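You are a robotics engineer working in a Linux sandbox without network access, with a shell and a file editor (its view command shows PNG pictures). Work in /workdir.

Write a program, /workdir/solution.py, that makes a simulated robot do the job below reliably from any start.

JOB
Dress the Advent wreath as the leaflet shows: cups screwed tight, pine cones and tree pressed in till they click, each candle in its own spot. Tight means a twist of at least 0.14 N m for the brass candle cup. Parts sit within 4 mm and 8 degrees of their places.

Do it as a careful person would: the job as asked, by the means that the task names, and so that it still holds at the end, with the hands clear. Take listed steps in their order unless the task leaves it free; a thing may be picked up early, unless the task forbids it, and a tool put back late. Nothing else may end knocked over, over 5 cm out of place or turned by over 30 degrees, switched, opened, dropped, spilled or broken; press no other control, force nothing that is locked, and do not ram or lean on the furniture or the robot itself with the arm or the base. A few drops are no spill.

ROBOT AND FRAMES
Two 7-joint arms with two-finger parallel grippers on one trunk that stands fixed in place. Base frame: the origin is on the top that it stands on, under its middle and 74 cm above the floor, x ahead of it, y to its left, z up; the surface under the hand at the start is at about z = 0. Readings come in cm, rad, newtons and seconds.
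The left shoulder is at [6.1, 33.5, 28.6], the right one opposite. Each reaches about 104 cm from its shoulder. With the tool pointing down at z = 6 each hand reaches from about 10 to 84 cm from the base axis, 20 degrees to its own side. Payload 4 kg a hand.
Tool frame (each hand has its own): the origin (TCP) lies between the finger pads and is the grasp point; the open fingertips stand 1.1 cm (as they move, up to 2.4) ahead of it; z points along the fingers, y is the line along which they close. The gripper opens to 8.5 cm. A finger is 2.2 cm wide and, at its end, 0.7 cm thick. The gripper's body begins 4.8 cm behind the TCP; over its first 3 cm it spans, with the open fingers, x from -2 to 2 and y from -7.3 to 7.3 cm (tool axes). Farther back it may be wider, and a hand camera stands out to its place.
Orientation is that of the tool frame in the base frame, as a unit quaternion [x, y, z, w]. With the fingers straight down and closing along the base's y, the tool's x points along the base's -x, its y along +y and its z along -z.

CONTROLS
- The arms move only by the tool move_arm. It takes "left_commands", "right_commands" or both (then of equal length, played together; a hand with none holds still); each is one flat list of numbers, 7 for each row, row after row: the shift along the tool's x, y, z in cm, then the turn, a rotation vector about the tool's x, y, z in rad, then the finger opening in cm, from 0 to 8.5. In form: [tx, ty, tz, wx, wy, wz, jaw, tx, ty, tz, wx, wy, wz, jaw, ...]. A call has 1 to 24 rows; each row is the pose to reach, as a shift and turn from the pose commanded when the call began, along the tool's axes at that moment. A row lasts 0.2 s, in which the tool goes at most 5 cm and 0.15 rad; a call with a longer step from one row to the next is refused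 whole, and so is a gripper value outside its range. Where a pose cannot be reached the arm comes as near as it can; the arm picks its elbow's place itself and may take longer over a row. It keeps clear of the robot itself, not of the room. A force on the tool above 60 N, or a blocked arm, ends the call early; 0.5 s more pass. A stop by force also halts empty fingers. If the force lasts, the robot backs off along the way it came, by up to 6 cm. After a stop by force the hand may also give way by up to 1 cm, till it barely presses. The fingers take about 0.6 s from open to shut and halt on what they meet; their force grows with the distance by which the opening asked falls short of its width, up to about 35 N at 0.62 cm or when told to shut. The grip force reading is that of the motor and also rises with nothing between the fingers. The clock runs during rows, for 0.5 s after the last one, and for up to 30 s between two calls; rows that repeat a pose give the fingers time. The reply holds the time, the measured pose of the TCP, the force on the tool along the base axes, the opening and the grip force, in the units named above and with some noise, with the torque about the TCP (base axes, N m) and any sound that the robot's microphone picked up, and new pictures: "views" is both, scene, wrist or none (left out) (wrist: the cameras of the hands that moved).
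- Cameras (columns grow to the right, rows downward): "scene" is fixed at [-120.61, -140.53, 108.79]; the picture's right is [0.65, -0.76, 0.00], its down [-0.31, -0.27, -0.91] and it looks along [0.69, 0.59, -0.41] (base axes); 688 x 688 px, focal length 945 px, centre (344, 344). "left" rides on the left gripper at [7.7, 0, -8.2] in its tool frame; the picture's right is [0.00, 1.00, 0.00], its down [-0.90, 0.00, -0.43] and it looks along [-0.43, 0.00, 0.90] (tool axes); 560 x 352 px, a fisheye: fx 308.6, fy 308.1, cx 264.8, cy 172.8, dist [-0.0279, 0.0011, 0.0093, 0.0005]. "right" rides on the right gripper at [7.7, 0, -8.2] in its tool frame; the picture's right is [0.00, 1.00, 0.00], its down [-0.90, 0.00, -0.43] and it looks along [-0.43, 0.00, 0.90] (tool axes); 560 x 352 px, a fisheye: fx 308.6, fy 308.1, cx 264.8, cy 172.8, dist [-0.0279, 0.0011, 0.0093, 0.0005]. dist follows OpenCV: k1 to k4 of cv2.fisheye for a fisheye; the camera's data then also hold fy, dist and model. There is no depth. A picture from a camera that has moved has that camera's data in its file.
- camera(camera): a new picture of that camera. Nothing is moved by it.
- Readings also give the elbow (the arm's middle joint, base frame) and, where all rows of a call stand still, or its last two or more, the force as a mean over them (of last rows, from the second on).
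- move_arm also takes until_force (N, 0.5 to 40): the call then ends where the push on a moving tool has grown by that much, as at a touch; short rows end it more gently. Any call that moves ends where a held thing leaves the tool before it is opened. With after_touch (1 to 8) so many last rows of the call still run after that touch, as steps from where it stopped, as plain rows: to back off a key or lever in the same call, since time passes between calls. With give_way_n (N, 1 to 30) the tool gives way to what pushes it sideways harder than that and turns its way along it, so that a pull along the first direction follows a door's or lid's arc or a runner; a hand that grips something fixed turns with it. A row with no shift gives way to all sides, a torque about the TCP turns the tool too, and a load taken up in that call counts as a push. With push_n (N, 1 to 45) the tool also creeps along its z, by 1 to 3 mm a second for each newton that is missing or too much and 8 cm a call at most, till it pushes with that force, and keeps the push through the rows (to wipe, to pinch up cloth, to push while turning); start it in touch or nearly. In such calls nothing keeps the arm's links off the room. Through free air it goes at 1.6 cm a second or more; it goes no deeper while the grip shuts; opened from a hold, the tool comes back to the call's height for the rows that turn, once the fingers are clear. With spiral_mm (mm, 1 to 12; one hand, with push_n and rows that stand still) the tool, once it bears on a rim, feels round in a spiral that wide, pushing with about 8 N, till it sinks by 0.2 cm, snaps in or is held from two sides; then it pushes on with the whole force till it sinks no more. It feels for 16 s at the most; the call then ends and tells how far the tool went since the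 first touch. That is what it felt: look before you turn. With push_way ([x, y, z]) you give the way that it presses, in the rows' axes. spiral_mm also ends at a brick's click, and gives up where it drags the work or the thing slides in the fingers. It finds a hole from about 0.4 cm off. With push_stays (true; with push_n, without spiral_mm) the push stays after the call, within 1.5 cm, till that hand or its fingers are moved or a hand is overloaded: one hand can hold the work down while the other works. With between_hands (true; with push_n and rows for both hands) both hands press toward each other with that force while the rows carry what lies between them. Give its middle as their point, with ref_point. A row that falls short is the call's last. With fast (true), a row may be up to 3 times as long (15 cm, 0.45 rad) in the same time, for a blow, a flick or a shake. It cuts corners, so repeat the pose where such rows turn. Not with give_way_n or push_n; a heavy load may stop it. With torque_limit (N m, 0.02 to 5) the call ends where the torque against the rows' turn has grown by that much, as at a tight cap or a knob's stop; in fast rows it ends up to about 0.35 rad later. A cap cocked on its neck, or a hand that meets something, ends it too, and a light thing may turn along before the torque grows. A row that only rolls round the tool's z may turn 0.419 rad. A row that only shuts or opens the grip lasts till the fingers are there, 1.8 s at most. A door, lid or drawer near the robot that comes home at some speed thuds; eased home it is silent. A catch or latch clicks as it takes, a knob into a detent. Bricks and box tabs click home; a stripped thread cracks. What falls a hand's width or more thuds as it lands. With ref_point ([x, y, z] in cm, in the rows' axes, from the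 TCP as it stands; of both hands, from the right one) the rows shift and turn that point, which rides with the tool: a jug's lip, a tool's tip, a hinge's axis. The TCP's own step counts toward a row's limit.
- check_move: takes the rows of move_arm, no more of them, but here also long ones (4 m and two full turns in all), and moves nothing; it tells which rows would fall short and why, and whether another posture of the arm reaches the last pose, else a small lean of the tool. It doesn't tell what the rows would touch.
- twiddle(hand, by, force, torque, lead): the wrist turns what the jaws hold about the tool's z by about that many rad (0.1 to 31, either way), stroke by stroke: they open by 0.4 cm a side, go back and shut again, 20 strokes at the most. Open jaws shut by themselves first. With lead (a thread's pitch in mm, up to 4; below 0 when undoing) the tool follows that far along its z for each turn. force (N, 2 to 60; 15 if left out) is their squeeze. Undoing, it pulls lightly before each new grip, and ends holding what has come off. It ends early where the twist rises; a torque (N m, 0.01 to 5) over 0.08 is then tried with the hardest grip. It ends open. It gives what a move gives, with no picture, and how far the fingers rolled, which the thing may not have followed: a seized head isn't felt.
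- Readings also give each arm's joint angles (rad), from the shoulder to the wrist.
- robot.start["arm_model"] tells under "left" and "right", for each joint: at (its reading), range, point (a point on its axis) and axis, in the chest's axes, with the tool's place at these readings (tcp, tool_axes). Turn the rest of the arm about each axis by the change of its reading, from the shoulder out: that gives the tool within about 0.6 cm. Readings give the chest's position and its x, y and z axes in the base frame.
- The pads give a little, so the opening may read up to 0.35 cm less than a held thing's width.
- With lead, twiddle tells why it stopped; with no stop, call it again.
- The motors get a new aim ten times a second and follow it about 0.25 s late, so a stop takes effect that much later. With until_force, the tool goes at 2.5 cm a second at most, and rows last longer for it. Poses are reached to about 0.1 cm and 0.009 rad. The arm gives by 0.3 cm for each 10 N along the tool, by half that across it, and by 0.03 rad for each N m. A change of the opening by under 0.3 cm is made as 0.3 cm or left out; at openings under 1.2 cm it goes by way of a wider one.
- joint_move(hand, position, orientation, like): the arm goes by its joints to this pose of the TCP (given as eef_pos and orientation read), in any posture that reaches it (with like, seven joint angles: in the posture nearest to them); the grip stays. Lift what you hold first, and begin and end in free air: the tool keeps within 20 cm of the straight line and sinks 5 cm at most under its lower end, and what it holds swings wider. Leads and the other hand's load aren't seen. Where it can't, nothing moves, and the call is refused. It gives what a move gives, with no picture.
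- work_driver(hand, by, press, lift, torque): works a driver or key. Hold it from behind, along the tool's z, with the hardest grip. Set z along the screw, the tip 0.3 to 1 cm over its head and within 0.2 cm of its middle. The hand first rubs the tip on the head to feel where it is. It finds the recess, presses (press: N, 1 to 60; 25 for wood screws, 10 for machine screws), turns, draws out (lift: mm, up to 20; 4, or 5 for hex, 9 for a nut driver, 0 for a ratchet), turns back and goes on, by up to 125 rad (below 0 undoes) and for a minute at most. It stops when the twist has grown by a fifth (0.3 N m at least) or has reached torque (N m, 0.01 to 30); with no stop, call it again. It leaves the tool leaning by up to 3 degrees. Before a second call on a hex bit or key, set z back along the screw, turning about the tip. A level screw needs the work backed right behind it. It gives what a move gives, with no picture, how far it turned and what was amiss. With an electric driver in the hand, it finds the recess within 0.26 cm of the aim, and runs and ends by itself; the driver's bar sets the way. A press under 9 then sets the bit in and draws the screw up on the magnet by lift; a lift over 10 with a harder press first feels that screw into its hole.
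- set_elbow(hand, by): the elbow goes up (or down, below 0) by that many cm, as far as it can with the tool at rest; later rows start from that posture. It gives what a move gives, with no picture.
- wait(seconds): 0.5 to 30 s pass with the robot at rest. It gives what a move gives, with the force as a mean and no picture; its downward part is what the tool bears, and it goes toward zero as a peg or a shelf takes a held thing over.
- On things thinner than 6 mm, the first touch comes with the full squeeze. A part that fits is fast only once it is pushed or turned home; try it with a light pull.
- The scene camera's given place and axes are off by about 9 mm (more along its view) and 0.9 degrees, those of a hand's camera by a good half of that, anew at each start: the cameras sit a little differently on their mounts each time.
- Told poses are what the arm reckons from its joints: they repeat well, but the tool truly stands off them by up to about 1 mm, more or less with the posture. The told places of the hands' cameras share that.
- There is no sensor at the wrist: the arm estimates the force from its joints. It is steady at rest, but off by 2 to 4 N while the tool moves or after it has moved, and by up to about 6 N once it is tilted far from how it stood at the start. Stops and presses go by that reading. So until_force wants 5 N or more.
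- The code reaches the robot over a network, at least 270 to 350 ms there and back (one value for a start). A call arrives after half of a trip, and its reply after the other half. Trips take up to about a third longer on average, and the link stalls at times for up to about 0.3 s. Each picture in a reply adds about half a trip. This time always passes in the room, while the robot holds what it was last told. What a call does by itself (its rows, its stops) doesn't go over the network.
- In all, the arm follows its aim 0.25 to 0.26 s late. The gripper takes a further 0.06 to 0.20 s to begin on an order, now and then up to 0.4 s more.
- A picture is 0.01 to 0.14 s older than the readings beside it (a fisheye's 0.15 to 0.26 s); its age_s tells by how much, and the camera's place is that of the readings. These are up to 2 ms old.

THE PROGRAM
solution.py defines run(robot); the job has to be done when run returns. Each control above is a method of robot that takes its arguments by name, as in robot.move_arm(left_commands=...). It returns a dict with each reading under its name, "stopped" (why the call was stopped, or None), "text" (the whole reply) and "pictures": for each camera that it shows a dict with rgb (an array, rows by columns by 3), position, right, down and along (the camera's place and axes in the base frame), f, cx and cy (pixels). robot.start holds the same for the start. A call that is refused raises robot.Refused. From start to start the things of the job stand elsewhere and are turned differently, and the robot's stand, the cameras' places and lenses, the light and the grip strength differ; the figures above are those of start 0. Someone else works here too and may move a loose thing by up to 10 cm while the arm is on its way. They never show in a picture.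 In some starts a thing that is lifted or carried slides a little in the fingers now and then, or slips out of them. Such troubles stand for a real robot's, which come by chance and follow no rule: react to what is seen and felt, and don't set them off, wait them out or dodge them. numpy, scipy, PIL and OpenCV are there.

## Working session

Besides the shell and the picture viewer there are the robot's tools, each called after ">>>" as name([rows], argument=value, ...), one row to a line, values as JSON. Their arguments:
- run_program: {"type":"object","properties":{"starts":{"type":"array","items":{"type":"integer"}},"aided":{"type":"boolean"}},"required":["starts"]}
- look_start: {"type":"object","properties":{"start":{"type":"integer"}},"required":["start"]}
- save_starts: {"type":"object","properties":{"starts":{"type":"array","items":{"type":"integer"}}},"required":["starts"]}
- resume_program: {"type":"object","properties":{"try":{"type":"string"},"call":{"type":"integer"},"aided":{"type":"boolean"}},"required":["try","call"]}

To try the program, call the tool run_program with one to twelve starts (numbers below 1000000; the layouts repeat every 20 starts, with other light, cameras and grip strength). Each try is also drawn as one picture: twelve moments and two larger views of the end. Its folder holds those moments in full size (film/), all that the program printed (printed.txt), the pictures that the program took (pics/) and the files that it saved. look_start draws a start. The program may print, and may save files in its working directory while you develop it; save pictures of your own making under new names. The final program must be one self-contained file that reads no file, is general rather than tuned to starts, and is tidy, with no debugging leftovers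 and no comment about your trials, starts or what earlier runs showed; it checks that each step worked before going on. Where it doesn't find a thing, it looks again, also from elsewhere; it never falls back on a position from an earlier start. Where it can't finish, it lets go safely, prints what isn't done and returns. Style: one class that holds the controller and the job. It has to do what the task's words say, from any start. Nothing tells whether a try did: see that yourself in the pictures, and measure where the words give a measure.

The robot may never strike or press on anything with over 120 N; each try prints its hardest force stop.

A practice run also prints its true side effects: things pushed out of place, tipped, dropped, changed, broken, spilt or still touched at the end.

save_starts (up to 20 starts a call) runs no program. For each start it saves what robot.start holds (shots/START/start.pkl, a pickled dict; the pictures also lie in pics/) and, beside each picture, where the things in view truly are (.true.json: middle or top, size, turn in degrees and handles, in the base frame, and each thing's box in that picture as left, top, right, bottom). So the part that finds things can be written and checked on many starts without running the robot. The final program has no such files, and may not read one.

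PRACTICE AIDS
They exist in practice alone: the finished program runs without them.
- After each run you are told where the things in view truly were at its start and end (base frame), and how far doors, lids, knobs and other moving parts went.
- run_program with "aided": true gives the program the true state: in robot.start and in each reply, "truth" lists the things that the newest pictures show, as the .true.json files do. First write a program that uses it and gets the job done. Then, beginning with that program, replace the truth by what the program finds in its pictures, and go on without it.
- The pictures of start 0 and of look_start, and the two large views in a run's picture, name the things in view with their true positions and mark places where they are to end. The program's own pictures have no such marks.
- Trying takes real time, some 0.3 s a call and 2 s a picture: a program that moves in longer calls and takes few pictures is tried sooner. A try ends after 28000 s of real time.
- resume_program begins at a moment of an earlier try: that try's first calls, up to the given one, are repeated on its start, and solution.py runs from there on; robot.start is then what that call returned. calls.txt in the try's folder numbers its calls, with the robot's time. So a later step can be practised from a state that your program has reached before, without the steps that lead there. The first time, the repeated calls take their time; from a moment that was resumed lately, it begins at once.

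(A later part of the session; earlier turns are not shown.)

View /workdir/pics/m.png

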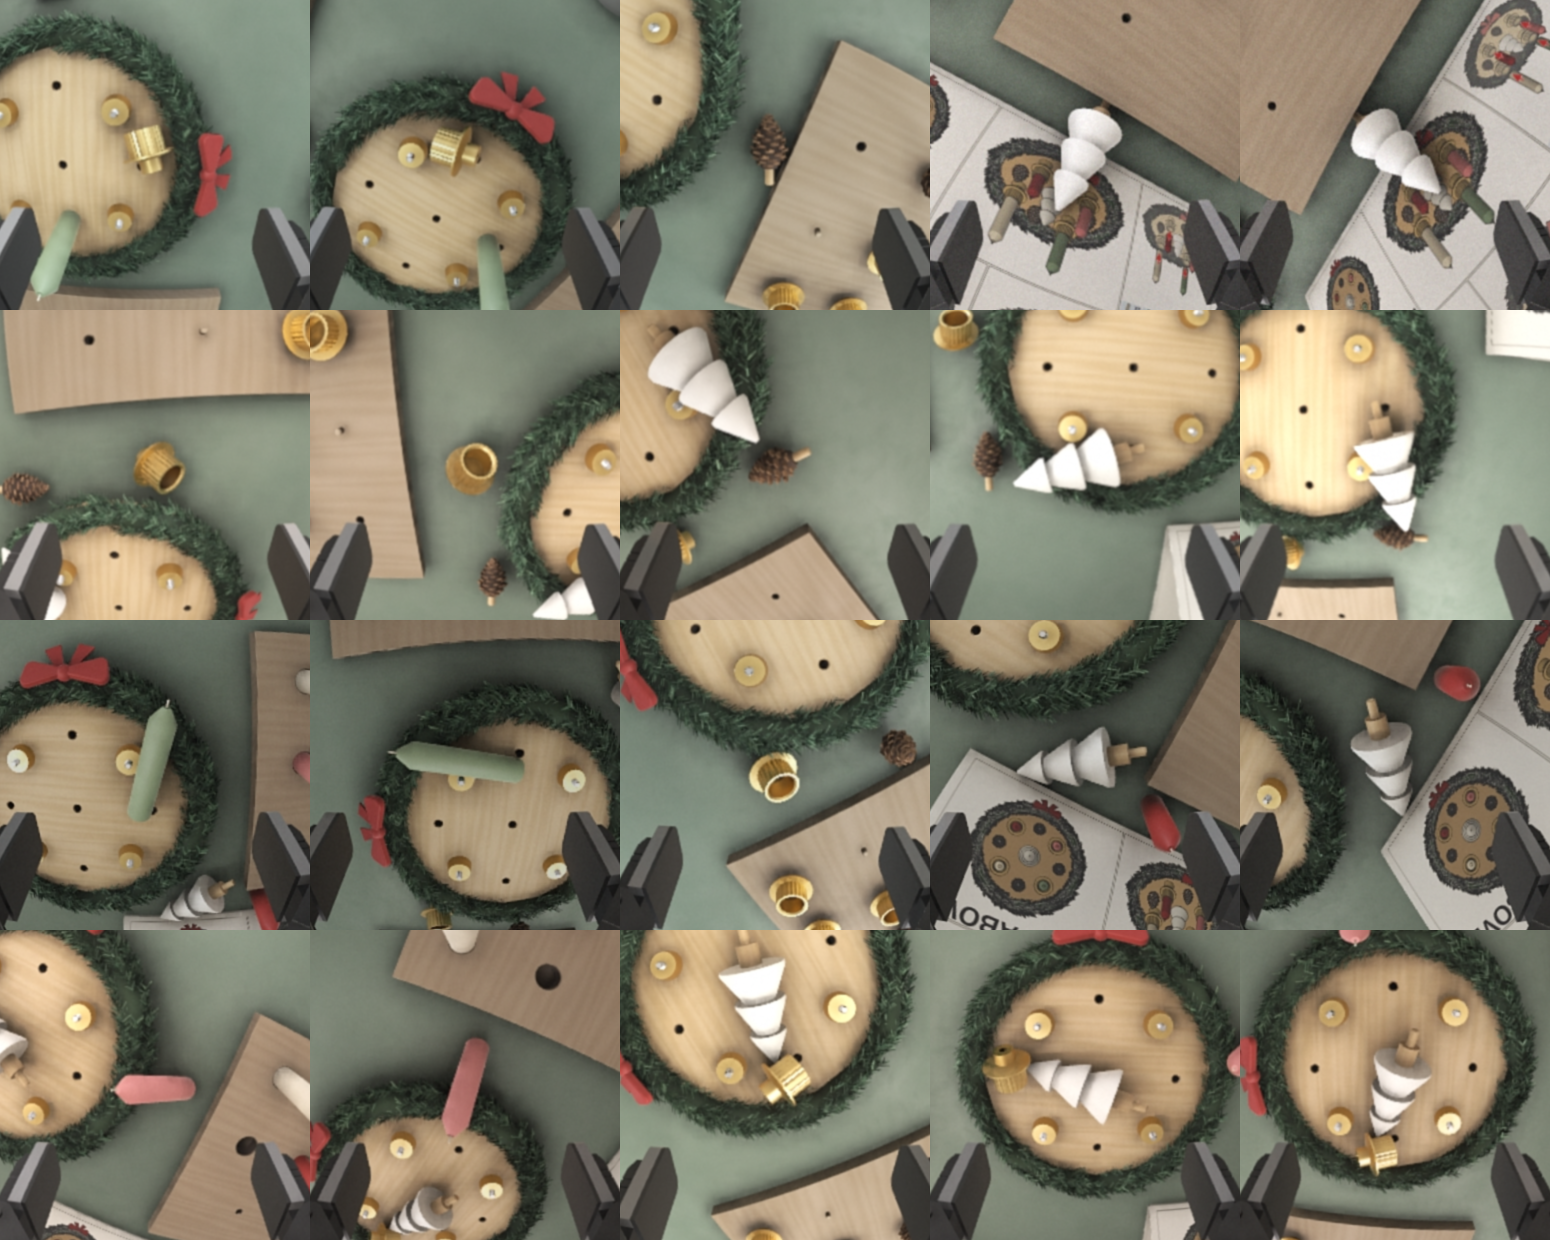

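```bash
cd /workdir && wc -l dev/core.py && sed -n 1,330p dev/core.py
```

```text
1230 dev/core.py
"""Dress the Advent wreath: cups screwed on, tree and cones clicked in, candles set in their cups.

Lengths are in cm and angles in rad. A pose is x, y, z, yaw, tilt. A part is a turned shape with a foot and an axis.
"""
from itertools import product
from types import SimpleNamespace

import cv2
import numpy as np
from scipy import ndimage
from scipy.optimize import least_squares
from scipy.spatial import cKDTree
from scipy.spatial.transform import Rotation

HANDS = ("left", "right")
UP = np.array([0.0, 0.0, 1.0])
TWISTS = np.eye(6)

# The leaflet's steps: the part, and its place in degrees anticlockwise from the bow (None is the middle).
STEPS = [("cup", 45), ("cup", 135), ("cup", 315), ("cup", 225), ("tree", None),
         ("cone", 90), ("cone", 180), ("cone", 0), ("cone", 270),
         ("red", 45), ("pink", 315), ("green", 225), ("cream", 135)]
TIGHT = .25

BOARD_TOP, PLATE_TOP, RING = 1.8, 2.4, 7.2
CANDLES = {"red": 7.5, "pink": 9.0, "green": 10.5, "cream": 12.0}
# Height above the part's foot, and radius there.
OUTLINE = {
    "cup": [(0, .87), (1.25, .87), (1.25, 2.1), (1.42, 2.1), (1.42, 1.48), (3.4, 1.48)],
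    "cone": [(0, .3), (1.4, .3), (1.4, .65), (2.0, 1.16), (2.8, 1.43), (3.6, 1.33), (4.4, 1.03), (5.2, .59), (5.6, .3)],
    "tree": [(0, .35), (1.4, .35), (1.4, .8), (3.1, .8), (3.1, 2.42), (5.8, 1.3), (5.8, 1.96), (8.5, .9), (8.5, 1.45),
             (11.0, .2)],
    **{name: [(0, 1.1), (tall - 1.15, 1.1), (tall, .28)] for name, tall in CANDLES.items()},
}
# Up to this height a part is bare wood.
BARE = {"cone": 1.2, "tree": 2.8}
# Where a part can be held, best first: height above its foot, how far the fingertips reach past that, and width.
GRIPS = {"cup": [(2.6, .9, 2.95), (1.35, .9, 4.2)], "cone": [(3.1, 1.0, 3.1)],
         "tree": [(8.5, 1.2, 2.75), (5.8, 1.2, 3.8)],
         **{name: [(tall - 2.6, 1.4, 2.2), (tall / 2, 1.4, 2.2)] for name, tall in CANDLES.items()}}
# Height of a part's foot where it meets the mouth of its seat, and where it is home.
SEAT = {"cup": (4.5, 3.6), "cone": (PLATE_TOP, 1.0), "tree": (PLATE_TOP, 1.0), **{name: (7.0, 5.0) for name in CANDLES}}
# How deep a part stands in the board that it comes on.
SOCKET = {"cup": 0, "cone": 1.4, "tree": 1.4, **{name: 1.6 for name in CANDLES}}
# The leans from upright at which a part rests on a flat top.
RESTS = {"cup": (0, .77, 1.9, np.pi), "cone": (1.7,), "tree": (1.8,), **{name: (0, np.pi / 2) for name in CANDLES}}

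# Tints relative to the table's: least brightness, a dim and a bright sample, and the spread in hue.
COLOURS = {
    "table": (-.6, (-.1, 0, 0), (.3, .02, -.02), (.022, .018)),
    "board": (-.45, (0, .21, .055), (.45, .17, .015), (.018, .018)),
    "plate": (-.4, (0, .24, .13), (.6, .17, .07), (.02, .028)),
    "fir": (-1.4, (-.6, -.065, .06), (-.25, -.03, .03), (.04, .035)),
    "dark": (-1.6, (-1, .10, -.087), (-.3, .10, -.085), (.025, .03)),
    "tree": (-.25, (0, .125, -.05), (.8, .09, -.10), (.018, .022)),
    "cup": (-1.1, (-.4, .37, .5), (.5, .18, .2), (.06, .12)),
    "cone": (-1.5, (-1.3, .26, .04), (-.25, .32, .12), (.032, .035)),
    "red": (-1.1, (-.3, .82, -.045), (0, .75, -.06), (.11, .03)),
    "pink": (-.7, (0, .5, -.06), (.45, .37, -.085), (.04, .025)),
    "green": (-.7, (-.1, .005, .102), (.35, -.005, .06), (.022, .022)),
    "cream": (-.5, (0, .163, .03), (.65, .105, -.05), (.017, .02)),
}
MISTAKEN_FOR = {"tree": "cream", "cream": "tree", "red": "pink"}
# Poses from which the left hand sees its half of the table; the right hand's are mirrored.
SURVEY = [(29, 33, 30, 0, -.35), (31, 43, 30, 1.3, -.15), (43, 41, 30, .2, -.4), (43, 15, 30, -.3, -.35),
          (27, 17, 30, -.5, -.1), (26, 24, 30, -1.6, -.25)]
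GRID = np.moveaxis(np.mgrid[0:78, -68:76, 0:1][..., 0], 0, -1).astype(float)


def wrap(angle):
    return (angle + np.pi) % (2 * np.pi) - np.pi


def heading(angle):
    return np.array([np.cos(angle), np.sin(angle), 0.0])


def leaning(yaw, lean):
    return np.cos(lean) * UP + np.sin(lean) * heading(yaw)


def above(pose, height):
    return pose + (0, 0, height, 0, 0)


def tool_axes(yaw, tilt):
    """The camera side faces yaw, the fingers close level, and the wrist leans to the camera side by tilt."""
    return np.stack([leaning(yaw, tilt + np.pi / 2), -heading(yaw + np.pi / 2), -leaning(yaw, tilt)], axis=1)


def across(axis):
    return np.linalg.svd(np.reshape(axis, (1, 3)))[2][1:]


def circle(axis, count):
    turn = np.linspace(0, 2 * np.pi, count, endpoint=False)
    return np.c_[np.cos(turn), np.sin(turn)] @ across(axis)


def surface(outline, foot, axis=UP, step=.7):
    """Points on a turned shape."""
    return np.vstack([foot + h * axis + r * circle(axis, 4 + int(2 * np.pi * r / step))
                      for a, b in zip(outline, outline[1:])
                      for h, r in np.linspace(a, b, 2 + int(np.hypot(*np.subtract(a, b)) / step))])


def new_part(kind, foot, axis=UP, sunk=0):
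    return SimpleNamespace(kind=kind, foot=foot, axis=axis, sunk=sunk, step=None, score=0, examined=False)


def middle_of(part):
    return part.foot + OUTLINE[part.kind][-1][0] / 2 * part.axis


def rings(part):
    """Circles round the part, from where it comes out of its hole to its top."""
    outline = OUTLINE[part.kind]
    dense = np.vstack([np.linspace(a, b, 2 + int((b[0] - a[0]) / 1.2)) for a, b in zip(outline, outline[1:])])
    dense = dense[dense[:, 0] > part.sunk - .01]
    return part.foot + dense[:, :1, None] * part.axis + dense[:, 1:, None] * circle(part.axis, 36)


def fingertip(gap):
    return np.sqrt(32.7 - (gap / 2 - .5) ** 2) - 3.2


def hand_boxes(gap):
    """The fingers, the gripper, the wrist and the camera as boxes in the tool frame, mirrored to y > 0."""
    y, tip = gap / 2, fingertip(gap)
    return np.array([[(-1.1, y, tip - 3.8), (1.1, y + .75, tip)],
                     [(-.8, y, tip - 3.8), (.8, y + 1.4, tip - .6)],
                     [(-1.95, y, tip - 5.3), (1.95, y + 1.4, tip - 3.8)],
                     [(-1.4, y, tip - 5.7), (1.4, y + 3.15, tip - 4.4)],
                     [(-2, 1.5, -4.8), (2, min(y + 4.0, 7.3), tip - 5.5)],
                     [(-2, 0, -7.8), (2, min(y + 4.5, 7.3), -4.6)],
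                     [(-3.8, 0, -14), (3.8, 4.5, -7.8)],
                     [(-4.7, 0, -35), (4.7, 4.7, -14)],
                     [(3.8, 0, -13), (10.5, 2.6, -7.2)],
                     [(0, 0, -18), (8, 4.6, -14)]])


def box_distance(points, boxes):
    points = np.c_[points[:, 0], np.abs(points[:, 1]), points[:, 2]][:, None]
    out = np.maximum(boxes[:, 0] - points, points - boxes[:, 1])
    return (np.linalg.norm(np.maximum(out, 0), axis=2) + np.minimum(out.max(axis=2), 0)).min(initial=9.0)


def seen_from(place, points):
    """How far points lie ahead of and beside a place given as x, y, angle."""
    out = points[..., :2] - place[:2]
    return out @ heading(place[2])[:2], out @ heading(place[2] + np.pi / 2)[:2]


def tint(rgb):
    """Brightness, red against green, and green against blue."""
    logs = np.log(rgb + np.float32(10))
    return np.stack([logs.mean(axis=-1), logs[..., 0] - logs[..., 1], logs[..., 1] - logs[..., 2]], axis=-1)


def table_tint(views):
    """The commonest greenish tint, which gives a camera's exposure and colour cast."""
    tints = np.vstack([tint(cv2.blur(view.rgb, (4, 4))[::4, ::4]).reshape(-1, 3) for view in views])
    tints = tints[(tints[:, 0] > 4.2) & (tints[:, 0] < 5.4)]
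    table = np.array([0, -.09, .11])
    for radius in (.12, .1, .08, .06, .04, .03):
        table = np.median(tints[np.linalg.norm((tints - table)[:, 1:], axis=1) < radius], axis=0)
    return table.astype(np.float32)


def sample(picture, pixels, border=0):
    flat = pixels.reshape(-1, 2).astype(np.float32)
    rows = np.resize(flat, (len(flat) // 1000 + 1, 1000, 2))
    values = cv2.remap(picture, rows, None, cv2.INTER_LINEAR, borderValue=border)
    return values.reshape(-1, *picture.shape[2:])[:len(flat)].reshape(*pixels.shape[:-1], *picture.shape[2:])


def paint(mask, loops):
    """Fill what lies between each loop of pixels and the next."""
    for a, b in zip(loops, loops[1:]):
        cv2.fillConvexPoly(mask, cv2.convexHull(np.round(np.vstack([a, b]) * 8).astype(np.int32)), 1, shift=3)
    return mask


def best_match(layers, stencils, degrees, allowed=True):
    """The x, y and angle at which stencils best cover their layers of the grid, and how well they do."""
    offsets, angles = np.moveaxis(np.mgrid[-26:27, -26:27], 0, -1), np.radians(degrees)
    scores = allowed * np.array([np.mean([
        cv2.filter2D(np.float32(layer), -1, np.float32(stencil / stencil.sum()), borderType=cv2.BORDER_CONSTANT)
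        for layer, stencil in zip(layers, stencils(*seen_from(np.r_[0, 0, angle], offsets)))], axis=0)
        for angle in angles])
    k, i, j = np.unravel_index(scores.argmax(), scores.shape)
    turn, shift = wrap(angles - angles[k]), GRID[..., :2] - GRID[i, j, :2]
    weight = np.exp((scores - scores.max()) / .015) * (np.abs(turn) < .4)[:, None, None] * (np.abs(shift).max(axis=2) < 4)
    weight /= weight.sum()
    return np.r_[np.einsum("kij,ijx->x", weight, GRID[..., :2]), angles[k] + weight.sum(axis=(1, 2)) @ turn], scores.max()


class WreathJob:
    """The controller and the job. A step that does not work raises RuntimeError."""

    def __init__(self, robot):
        self.robot = robot
        self.now = robot.start
        self.heard = ""
        self.jaw = {hand: 8.5 for hand in HANDS}
        self.aim = {hand: self.measured(hand) for hand in HANDS}
        self.held = {hand: None for hand in HANDS}
        self.mount = {hand: np.zeros(6) for hand in HANDS}
        self.table = {}
        self.calibrated = set()
        self.wreath = self.leaflet = self.bounds = None
        self.boards, self.parts, self.doubts = [], [], []
        self.arm = {}
        for hand in HANDS:
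            model = robot.start["arm_model"][hand]
            joints = np.array(model["point"] + [model["tcp"]]) + robot.start["chest position"]
            links = np.linalg.norm(np.diff(joints[[1, 3, 5, 7]], axis=0), axis=1)
            self.arm[hand] = SimpleNamespace(shoulder=np.r_[joints[0, :2], joints[1, 2]], links=links,
                                             side=np.sign(joints[0, 1]))
        self.fixtures = np.vstack([
            surface([(0, 5), (4.5, 5), (4.5, 3.8), (10, 3.8)], np.zeros(3), UP, 1.5),
            np.mgrid[-2:9.1:1, -2.5:2.6:1, 10:12.1:2].reshape(3, -1).T,
            surface([(0, 2), (45, 2)], np.array([.5, 0, 12]), leaning(np.pi, .26), 2.0),
            *(surface([(0, 5), (34, 6)], arm.shoulder * (1, 1, 0), UP, 2.5) for arm in self.arm.values())])
        self.surroundings = np.zeros((0, 3))

    def log(self, *words): pass

    # ---------------------------------------------------------------- arms

    def measured(self, hand):
        return np.array(self.now[hand + "_eef_pos"]), Rotation.from_quat(self.now[hand + "_orientation"]).as_matrix()

    def gap(self, hand):
        return self.now[hand + "_finger_gap"]

    def bearing(self, hand, point):
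        out = point[:2] - self.arm[hand].shoulder[:2]
        return np.arctan2(out[1], out[0])

    def unwound(self, hand, pose):
        """The pose with its yaw counted from the middle of the wrist's range."""
        bearing = self.bearing(hand, pose)
        return np.r_[pose[:3], bearing + wrap(pose[3] - bearing), pose[4]]

    def pose(self, hand):
        """The commanded pose."""
        place, axes = self.aim[hand]
        return self.unwound(hand, np.r_[place, np.arctan2(axes[0, 1], -axes[1, 1]), np.arctan2(-axes[2, 0], -axes[2, 2])])

    def posture(self, hand, pose):
        """Joint angles with the elbow straight up."""
        arm, axes = self.arm[hand], tool_axes(*pose[3:])
        upper, fore, wrist = arm.links
        out = pose[:3] - wrist * axes[:, 2] - arm.shoulder
        bearing = np.arctan2(out[1], out[0])
        elbow = np.arccos(np.clip((out @ out - upper ** 2 - fore ** 2) / (2 * upper * fore), -1, 1))
        pitch = np.arctan2(np.hypot(*out[:2]), out[2]) - np.arctan2(fore * np.sin(elbow), upper + fore * np.cos(elbow))
        rest = tool_axes(bearing, pitch + elbow - np.pi).T @ axes
        roll, bend = np.arctan2(-rest[1, 2], -rest[0, 2]), np.arccos(np.clip(rest[2, 2], -1, 1))
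        spin = np.arctan2(-rest[2, 1], rest[2, 0])
        return np.array([-arm.side * bearing, pitch, 0, elbow, arm.side * roll, bend, arm.side * spin])

    def reaches(self, hand, pose):
        """Whether a pose is within the joints' ranges and clear of the other, parked hand."""
        q, side = self.posture(hand, pose), self.arm[hand].side
        if min(side * pose[1], side * (pose[1] + 25 * leaning(*pose[3:])[1])) < -23:
            return False
        return abs(q[0]) < 2.4 and .3 < q[3] < 2.48 and abs(q[4]) < 2.2 and .2 < q[5] < 1.95 and abs(q[6]) < 2.7

    def call(self, control, hand, /, **arguments):
        """Run a control that moves a hand, and keep track of the commanded pose and of sounds."""
        aim, self.aim[hand] = self.aim[hand], self.measured(hand)
        self.now = getattr(self.robot, control)(**arguments)
        self.heard += str(self.now.get("heard") or "")
        followed = (control == "move_arm" and not self.now["stopped"] and "push_n" not in arguments
                    and np.linalg.norm(self.measured(hand)[0] - aim[0]) < .5)
        self.aim[hand] = aim if followed else self.measured(hand)
        return self.now["stopped"]

    def play(self, hand, frames, **options):
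        """One move_arm call through these frames, each a place and axes."""
        place, axes = self.aim[hand]
        rows = [[*(axes.T @ (p - place)), *Rotation.from_matrix(axes.T @ a).as_rotvec(), self.jaw[hand]]
                for p, a in frames]
        self.aim[hand] = frames[-1]
        return self.call("move_arm", hand, **{hand + "_commands": np.ravel(rows).tolist()}, **options)

    def between(self, hand, poses, step):
        """Poses one row apart along the corners given."""
        poses = [self.unwound(hand, pose) for pose in poses]
        rows = []
        for a, b in zip(poses, poses[1:]):
            count = max(np.linalg.norm(b[:3] - a[:3]) / step, np.hypot(*(b[3:] - a[3:])) / .12)
            if count > 1e-3:
                rows += list(np.linspace(a, b, int(np.ceil(count)) + 1)[1:])
        return rows or poses[-1:]

    def move(self, hand, *poses, step=4.0, **options):
        """Go through the poses on straight lines; tells why it stopped, if it did."""
        frames = [(row[:3], tool_axes(*row[3:])) for row in self.between(hand, [self.pose(hand), *poses], step)]
        while frames:
            place, axes = self.aim[hand]
            turn = Rotation.from_matrix(axes.T @ frames[0][1]).as_rotvec()
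            count = int(max(np.linalg.norm(frames[0][0] - place) / 4.5, np.linalg.norm(turn) / .14)) + 1
            frames[:0] = [(place + (frames[0][0] - place) * share, axes @ Rotation.from_rotvec(turn * share).as_matrix())
                          for share in np.arange(1, count) / count]
            stopped = self.play(hand, frames[:24], **options)
            if stopped or not self.arrived(hand, frames[:24][-1][0], 3.0):
                return stopped
            frames = frames[24:]
        return None

    def arrived(self, hand, pose, within=.6):
        return np.linalg.norm(self.measured(hand)[0] - pose[:3]) < within

    def shift(self, hand, by, **options):
        return self.move(hand, self.pose(hand) + np.r_[by, 0, 0], **options)

    def rise_to(self, hand, height):
        if self.pose(hand)[2] < height - .5:
            self.shift(hand, (height - self.pose(hand)[2]) * UP)

    def stay(self, hand, rows=1, jaw=None, **options):
        if jaw is not None:
            self.jaw[hand] = float(np.clip(jaw, 0, 8.5))
        return self.play(hand, [self.aim[hand]] * rows, **options)

    def settle(self, hand, pose):
        """Take out what the arm misses a place by."""
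```

```bash
cd /workdir && sed -n 330,680p dev/core.py
```

```text
        """Take out what the arm misses a place by."""
        for _ in range(3):
            miss = pose[:3] - self.measured(hand)[0]
            if np.linalg.norm(miss[:2]) < .035:
                break
            self.shift(hand, miss)

    def press(self, hand, force, rows, **options):
        stopped = self.stay(hand, rows, push_n=force, push_way=(self.aim[hand][1].T @ -UP).tolist(), **options)
        self.log("press", force, options, self.measured(hand)[0], self.now[hand + "_wrist_force"], self.heard)
        return stopped

    def swing(self, hand, pose):
        """Go to a pose in free air by the joints, ending with the elbow up; tells whether there was a way."""
        self.log("swing", hand, pose)
        try:
            self.call("joint_move", hand, hand=hand, position=pose[:3].tolist(), like=self.posture(hand, pose).tolist(),
                      orientation=Rotation.from_matrix(tool_axes(*pose[3:])).as_quat().tolist())
        except self.robot.Refused:
            return False
        return True

    # ---------------------------------------------------------------- room for the hand

    def spot(self, angle, z, wreath=None):
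        x, y, bow = self.wreath if wreath is None else wreath
        return np.array([x, y, z]) + (0 if angle is None else RING * heading(bow + np.radians(angle)))

    def posts(self):
        return np.vstack([surface([(2.4, 1.1), (3.6, 1.1), (4.5, .3)], self.spot(angle, 0))
                          for kind, angle in STEPS if kind == "cup"])

    def bow(self):
        return surface([(1, 3), (5.4, 3), (5.4, 0)], self.spot(None, 0) + 13 * heading(self.wreath[2]), UP, 1.0)

    def obstacles(self, but=None):
        """Points on all that stands in the way."""
        points = [self.fixtures, self.surroundings]
        if self.wreath is not None:
            fir = surface([(2.4, 10.2), (4.3, 10.8), (4.9, 12.2), (4.3, 13.6), (1, 14.2)], self.spot(None, 0), UP, 1.0)
            points += [fir, self.bow(), self.posts()]
        points += [surface(OUTLINE[part.kind], part.foot, part.axis) for part in self.parts
                   if all(part is not other for other in (but, *self.held.values()))]
        return np.vstack(points)

    def floor(self, points):
        """Height of the table, board or plate under each point."""
        height = np.zeros(points.shape[:-1])
        for board in self.boards:
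            height[np.abs(seen_from(board, points)).max(axis=0) < 14] = BOARD_TOP
        if self.wreath is not None:
            height[np.hypot(*seen_from(self.wreath, points)) < 13] = PLATE_TOP
        return height

    def room(self, pose, gap, obstacles, part=None):
        """Least distance of the hand, and of a part that it carries, from the obstacles; below 0 if on the floor."""
        axes, boxes = tool_axes(*pose[3:]), hand_boxes(gap)
        local = (obstacles - pose[:3]) @ axes
        local = local[np.abs(local[:, :2]).max(axis=1) < 14]
        room = box_distance(local, boxes)
        corners = [(box[i, 0], side * box[1, 1], box[1, 2]) for box in boxes for i in (0, 1) for side in (-1, 1)]
        low = pose[:3] + corners @ axes.T
        if part is not None:
            foot, axis = part.in_hand
            tall, wide = np.max(OUTLINE[part.kind], axis=0)
            along = (local - foot) @ axis
            off = np.linalg.norm(local - foot - along[:, None] * axis, axis=1) - wide
            room = min(room, np.maximum(off, np.maximum(-along, along - tall)).min(initial=9.0))
            ends = pose[:3] + np.array([foot, foot + tall * axis]) @ axes.T
            low = np.vstack([low, ends - wide * np.hypot(*(axes @ axis)[:2]) * UP])
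        height = (low[:, 2] - self.floor(low)).min()
        return room if height > .1 else min(room, height - .1)

    def ease(self, hand, pose, gap, obstacles, rise):
        """How well a pose, and the way straight down to it, suit the hand; None if they do not."""
        way = [above(pose, height) for height in (0, rise / 3, rise)]
        if not all(self.reaches(hand, row) for row in way):
            return None
        room = 4.0
        for row in way:
            room = min(room, self.room(row, gap, obstacles))
            if room < .1:
                return None
        return min(room, 1.2) + .1 * room - .12 * abs(self.posture(hand, pose)[6])

    def travel(self, hand, pose):
        """Up, across and down, as low as is safe."""
        start, obstacles = self.pose(hand), self.obstacles()
        gap = self.gap(hand) if self.held[hand] else max(self.jaw[hand], self.gap(hand))
        best = None
        for height in max(start[2], pose[2]) + np.arange(0, 26, 2.0):
            corners = [np.r_[start[:2], height, start[3:]], np.r_[pose[:2], height, pose[3:]]]
            rows = self.between(hand, corners, 2.0)
            room = min(self.room(row, gap, obstacles, self.held[hand]) for row in rows)
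            score = min(room, 1.8) - .5 * sum(not self.reaches(hand, row) for row in rows)
            if best is None or score > best[0] + .05:
                best = score, corners
            if score >= 1.8:
                break
        self.log("travel", hand, pose, "height", best[1][0][2], "score", best[0])
        stopped = self.move(hand, *best[1], step=3.0 if self.held[hand] else 4.0)
        self.check_grip(hand)
        if not stopped and not self.arrived(hand, best[1][1], 1.0):
            self.rise_to(hand, 30)
            self.swing(hand, np.r_[pose[:2], max(pose[2], 30), pose[3:]])
        if not stopped and not self.arrived(hand, pose, .3):
            stopped = self.move(hand, np.r_[pose[:2], self.pose(hand)[2], pose[3:]], pose)
            self.check_grip(hand)
        if stopped or not self.arrived(hand, pose):
            raise RuntimeError(f"the {hand} hand did not get to its place")

    def home(self, hand):
        return np.multiply(SURVEY[0], (1, self.arm[hand].side, 1, 1, 1))

    def straighten(self, hand):
        """Bring the elbow back up and the wrist off its limits, in free air."""
        pose = self.pose(hand)
        q, now = self.posture(hand, pose), np.array(self.now[hand + "_joint angles"])
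        if np.abs(q - now).max() > .45 or abs(q[6]) > 2.7:
            self.rise_to(hand, 26)
            pose = self.pose(hand)
            if not self.swing(hand, np.r_[pose[:3], self.bearing(hand, pose), 0]):
                self.rise_to(hand, 32)
                self.swing(hand, self.home(hand))

    def park(self, hand):
        if not self.arrived(hand, self.home(hand), 1.0):
            self.straighten(hand)
            self.travel(hand, self.home(hand))

    def use(self, hand):
        """Get the other hand out of the way and this one ready."""
        self.park(HANDS[hand == "left"])
        self.straighten(hand)

    # ---------------------------------------------------------------- cameras

    def look(self, hand):
        picture = self.robot.camera(camera=hand)["pictures"][hand]
        u, _, v = np.linalg.svd(np.stack([picture[name] for name in ("right", "down", "along")], axis=1))
        if self.held[hand]:
            self.follow_held(hand)
        return SimpleNamespace(hand=hand, rgb=cv2.GaussianBlur(picture["rgb"], (0, 0), .7), axes=u @ v,
                               place=np.array(picture["position"]), focal=np.array([picture["f"], picture["fy"]]),
                               centre=np.array([picture["cx"], picture["cy"]]), dist=np.array(picture["dist"]),
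                               tool=self.measured(hand), gap=self.gap(hand), shares=None)

    def eye(self, view):
        """The camera's true place and axes."""
        mount = self.mount[view.hand]
        return view.place + view.axes @ mount[:3], view.axes @ cv2.Rodrigues(mount[3:])[0]

    def project(self, view, points):
        place, axes = self.eye(view)
        local = (points - place) @ axes
        off = np.hypot(local[..., 0], local[..., 1]) + 1e-9
        angle = np.arctan2(off, local[..., 2])
        bent = angle * np.polyval([*view.dist[::-1], 1], np.minimum(angle, 1.3) ** 2)
        return view.centre + view.focal * local[..., :2] * (bent / off)[..., None]

    def at_height(self, view, pixels, z):
        """Where the rays of these pixels meet a level plane."""
        place, axes = self.eye(view)
        flat = (pixels - view.centre) / view.focal
        bent = angle = np.linalg.norm(flat, axis=-1, keepdims=True) + 1e-9
        for _ in range(5):
            angle = bent / np.polyval([*view.dist[::-1], 1], angle ** 2)
        rays = np.concatenate([flat / bent * np.sin(angle), np.cos(angle)], axis=-1) @ axes.T
        return place + rays * (z - place[2]) / np.minimum(rays[..., 2:], -1e-3)

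    def looking_at(self, point, yaw, distance, slant):
        """The pose whose camera looks at a point from that far, slanted from straight above."""
        tilt = slant - .445
        return np.r_[point + distance * leaning(yaw, slant) - tool_axes(yaw, tilt) @ (7.7, 0, -8.2), yaw, tilt]

    def hidden(self, view, part=None):
        """Mask of the pixels that the fingers cover, and the parts in front of this one."""
        mask, eye = np.zeros(view.rgb.shape[:2], np.uint8), self.eye(view)[0]
        place, axes = view.tool
        for (low, high), side in product(hand_boxes(view.gap + .2)[:6], (-1, 1)):
            points = np.array(list(product(*np.linspace(low, high, 4).T))) * (1, side, 1)
            paint(mask, [self.project(view, place + points @ axes.T)] * 2)
        for other in self.parts if part else ():
            nearer = np.linalg.norm(middle_of(other) - eye) < np.linalg.norm(middle_of(part) - eye)
            if nearer and np.linalg.norm(middle_of(other) - middle_of(part)) > 1.5:
                paint(mask, self.project(view, rings(other)))
        return mask

    # ---------------------------------------------------------------- colours and outlines

    def shares(self, view, rgb):
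        """How likely pixels are to show each of the COLOURS."""
        tints = tint(rgb) - self.table[view.hand]
        light, glare = tints[..., 0], np.clip((rgb.max(axis=-1, keepdims=True) - np.float32(243)) / 200, 0, 1)
        odds = []
        for dimmest, dim, bright, spread in COLOURS.values():
            share = np.clip((light - dim[0]) / (bright[0] - dim[0]), 0, 1)[..., None]
            off = tints[..., 1:] - np.float32(dim[1:]) - share * np.float32(np.subtract(bright, dim)[1:])
            misfit = (off ** 2 / (np.float32(spread) ** 2 + glare ** 2)).sum(axis=-1)
            misfit += ((light - np.clip(light, dimmest, bright[0])) / .1) ** 2
            odds.append((1 + misfit / 6) ** -4 / np.sqrt(np.prod(spread) * (bright[0] - dimmest)))
        return dict(zip(COLOURS, odds / (sum(odds) + .1)))

    def votes(self, views, points, against_table=False):
        """For each colour, the share of the views in which each point has it."""
        total, count = 0, .3
        for view in views:
            if view.shares is None:
                half = cv2.resize(view.rgb, None, fx=.5, fy=.5, interpolation=cv2.INTER_AREA)
                view.shares = np.float32(np.dstack(list(self.shares(view, half).values())))
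            pixels = self.project(view, points)
            seen = (sample(self.hidden(view), pixels, 1) == 0) & (np.linalg.norm(points - view.place, axis=-1) < 75)
            if against_table:
                seen &= self.in_the_open(view.place + (points - view.place) / (1 - points[..., 2:] / view.place[2]))
            total, count = total + seen[..., None] * sample(view.shares, pixels / 2 - .25), count + seen
        return dict(zip(COLOURS, np.moveaxis(total / count[..., None], -1, 0)))

    def contour(self, view, part):
        """Pixels along the outline that a part should have, their outward normals, and its points there."""
        points = rings(part)
        pixels = self.project(view, points)
        corner = pixels.min(axis=(0, 1)) - 2
        size = pixels.max(axis=(0, 1)) + 2 - corner
        zoom = 300 / size.max()
        mask = paint(np.zeros(np.ceil(zoom * size[::-1]).astype(int), np.uint8), zoom * (pixels - corner))
        edge = max(cv2.findContours(mask, cv2.RETR_EXTERNAL, cv2.CHAIN_APPROX_NONE)[0], key=len)[:, 0]
        edge = ndimage.gaussian_filter1d(edge.astype(float), 2.5, axis=0, mode="wrap") / zoom + corner
        along = (np.roll(edge, -2, axis=0) - np.roll(edge, 2, axis=0))[::10]
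        normals = along[:, ::-1] * (-1, 1) / (np.linalg.norm(along, axis=1, keepdims=True) + 1e-9)
        nearest = cKDTree(pixels.reshape(-1, 2)).query(edge[::10])[1]
        keep = nearest >= (points.shape[1] if part.sunk and part.kind in CANDLES else 0)
        return edge[::10][keep], normals[keep], points.reshape(-1, 3)[nearest[keep]]

    def edges(self, view, part, hidden, within):
        """For points on a part's outline, how far out the picture's edge lies and how sure that is."""
        pixels, normals, points = self.contour(view, part)
        free = (sample(hidden, pixels + 2 * normals, 1) == 0) & (sample(hidden, pixels - 2 * normals, 1) == 0)
        if not free.any():
            return None
        pixels, normals, points = pixels[free], normals[free], points[free]
        scale = view.focal[0] / np.linalg.norm(points.mean(axis=0) - view.place)
        sigma = max(within * scale, .8)
        step = max(.5, sigma / 5)
        reach = int(2.5 * sigma / step) + 8
        offsets = step * np.arange(-reach, reach + 1)
        lines = pixels[:, None] + offsets[:, None] * normals[:, None]
        rgb = sample(view.rgb, lines).astype(np.float32)
        shares = self.shares(view, rgb)
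        like = shares[part.kind] + .6 * shares.get(MISTAKEN_FOR.get(part.kind), 0)
        bare = (points - part.foot) @ part.axis < BARE.get(part.kind, -1)
        like[bare] = 1 - shares["table"][bare]
        like = ndimage.uniform_filter1d(like, 5, axis=1)
        change = (rgb[:, 9:-5] - rgb[:, 5:-9]) / (rgb.mean(axis=(1, 2), keepdims=True) + 30)
        contrast = np.sqrt(.25 * change.mean(axis=2) ** 2 + 2 * (np.diff(change, axis=2) ** 2).sum(axis=2))
        edge = contrast * (.05 + like[:, 2:-12]) * (1 - .75 * like[:, 12:-2]) * (sample(hidden, lines[:, 7:-7], 1) == 0)
        odds = (edge / (edge.max(axis=1, keepdims=True) + .02)) ** 3 * np.exp(-.5 * (offsets[7:-7] / sigma) ** 2)
        return SimpleNamespace(view=view, points=points, normals=normals, scale=scale, sure=odds.max(axis=1),
                               off=odds @ offsets[7:-7] / (odds.sum(axis=1) + 1e-9))

    def fit(self, parts, views, freedom, pivot, within):
        """Move parts as one body till their outlines lie on the pictures' edges.

        Freedom lists the likely twists about the pivot. Gives how well the outlines agree, and the twist made.
        """
        pairs = [(view, part, self.hidden(view, part)) for view in views for part in parts
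                 if (np.abs(self.project(view, middle_of(part)) - view.centre) < view.centre + 50).all()]
        freedom, total, sure = np.array(freedom, float), np.zeros(len(freedom)), np.zeros(1)
        for within in np.geomspace(within, .06, 7):
            found = [edge for edge in (self.edges(*pair, within) for pair in pairs) if edge]
            if not found:
                return 0.0, total @ freedom
            slopes = np.hstack([self.slopes(edge, freedom, pivot) for edge in found])
            sure, off = np.hstack([edge.sure for edge in found]), np.hstack([edge.off for edge in found])
            weighted = slopes * np.hstack([.3 * edge.sure / (1 + (.05 * edge.scale) ** 2) for edge in found])
            step = np.linalg.solve(weighted @ slopes.T + np.eye(len(freedom)), 1.3 * weighted @ off - total)
            total += step
            shift, turn = (step @ freedom)[:3], Rotation.from_rotvec((step @ freedom)[3:])
            for part in parts:
                part.foot, part.axis = pivot + shift + turn.apply(part.foot - pivot), turn.apply(part.axis)
            pivot = pivot + shift
        return sure.sum() / (len(sure) + 10), total @ freedom

    def slopes(self, edge, twists, pivot):
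        """How many pixels each twist moves each point of an outline outward."""
        moved = edge.points + .01 * (twists[:, None, :3] + np.cross(twists[:, None, 3:], edge.points - pivot))
        return 100 * ((self.project(edge.view, moved) - self.project(edge.view, edge.points)) * edge.normals).sum(axis=2)

    # ---------------------------------------------------------------- finding the wreath

    def holes(self, view):
        """Pixels of the round dark dots with light wood all round them."""
        grey = view.rgb[..., 0].astype(np.float32)
        wood = cv2.morphologyEx(grey, cv2.MORPH_CLOSE, cv2.getStructuringElement(cv2.MORPH_ELLIPSE, (33, 33)))
        _, _, boxes, middles = cv2.connectedComponentsWithStats((grey < .55 * wood).astype(np.uint8))
        found = []
        for area, middle in zip(boxes[1:, cv2.CC_STAT_AREA], middles[1:]):
            if not 8 <= area <= 900:
                continue
            point = self.at_height(view, middle, PLATE_TOP)
            rim, ring = (self.project(view, point + r * circle(UP, 24)).astype(np.float32) for r in (.4, .72))
            around = sample(grey, ring)
            if not .45 < area / (cv2.contourArea(rim) + 1e-6) < 1.6 or around.min() < max(.72 * np.median(around), 60):
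                continue
            inside = cv2.fillPoly(np.zeros(grey.shape, np.uint8), [np.round(ring).astype(np.int32)], 1) > 0
            dark = np.clip((.8 - grey[inside] / np.median(around)) / .35, 0, 1)
            if dark.sum() > .6 * area:
                found.append(dark @ np.argwhere(inside)[:, ::-1] / dark.sum())
        return np.reshape(found, (-1, 2))

    def hole_matches(self, views, within):
        """The wreath's holes as seen: each a view, a place on the wreath and a pixel."""
        matches = []
        for view in views:
            pixels = self.holes(view)
            points = self.at_height(view, pixels, PLATE_TOP)
            for angle in (None, 0, 90, 180, 270):
                off = np.linalg.norm(points - self.spot(angle, PLATE_TOP), axis=1)
                if off.min(initial=99) < within:
                    matches.append((view, angle, pixels[off.argmin()]))
        return matches

    def hole_misses(self, matches, wreath):
        return np.ravel([self.project(view, self.spot(angle, PLATE_TOP, wreath)) - pixel for view, angle, pixel in matches])

    def set_wreath(self, wreath):
        self.wreath = wreath
        for part in self.parts:
            if part.step:
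                part.foot, part.axis = self.spot(part.step[1], SEAT[part.kind][1]), UP

    def find_wreath(self, views):
        """Roughly, as a ring of fir round a wooden plate with a red bow at its rim."""
        def stencils(ahead, aside):
            out = np.hypot(ahead, aside)
            return np.abs(out - 12) < 1.4, np.abs(out - 12) < 1.4, out < 9.5, (np.abs(ahead - 14) < 1.3) & (np.abs(aside) < 3.5)

        votes = self.votes(views, GRID + 3.5 * UP)
        layers = votes["fir"], votes["fir"], 1 - votes["fir"] - votes["table"], votes["red"] + votes["pink"]
        wreath, score = best_match(layers, stencils, range(0, 360, 5))
        self.log("find_wreath", wreath, score)
        if score < .5:
            raise RuntimeError("the wreath is not to be seen")
        self.set_wreath(wreath)

    def calibrate(self, hand):
        """Fit the camera's mount, and the wreath's place, to the holes as seen from several sides."""
        self.use(hand)
        middle, views = self.spot(None, 0), []
        for turn, height in ((-2.0, 24), (-1.3, 13), (0, 13), (1.3, 13), (2.0, 24)):
            yaw = self.bearing(hand, middle) + turn
            self.travel(hand, np.r_[middle - heading(yaw) + height * UP, yaw, 0])
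```

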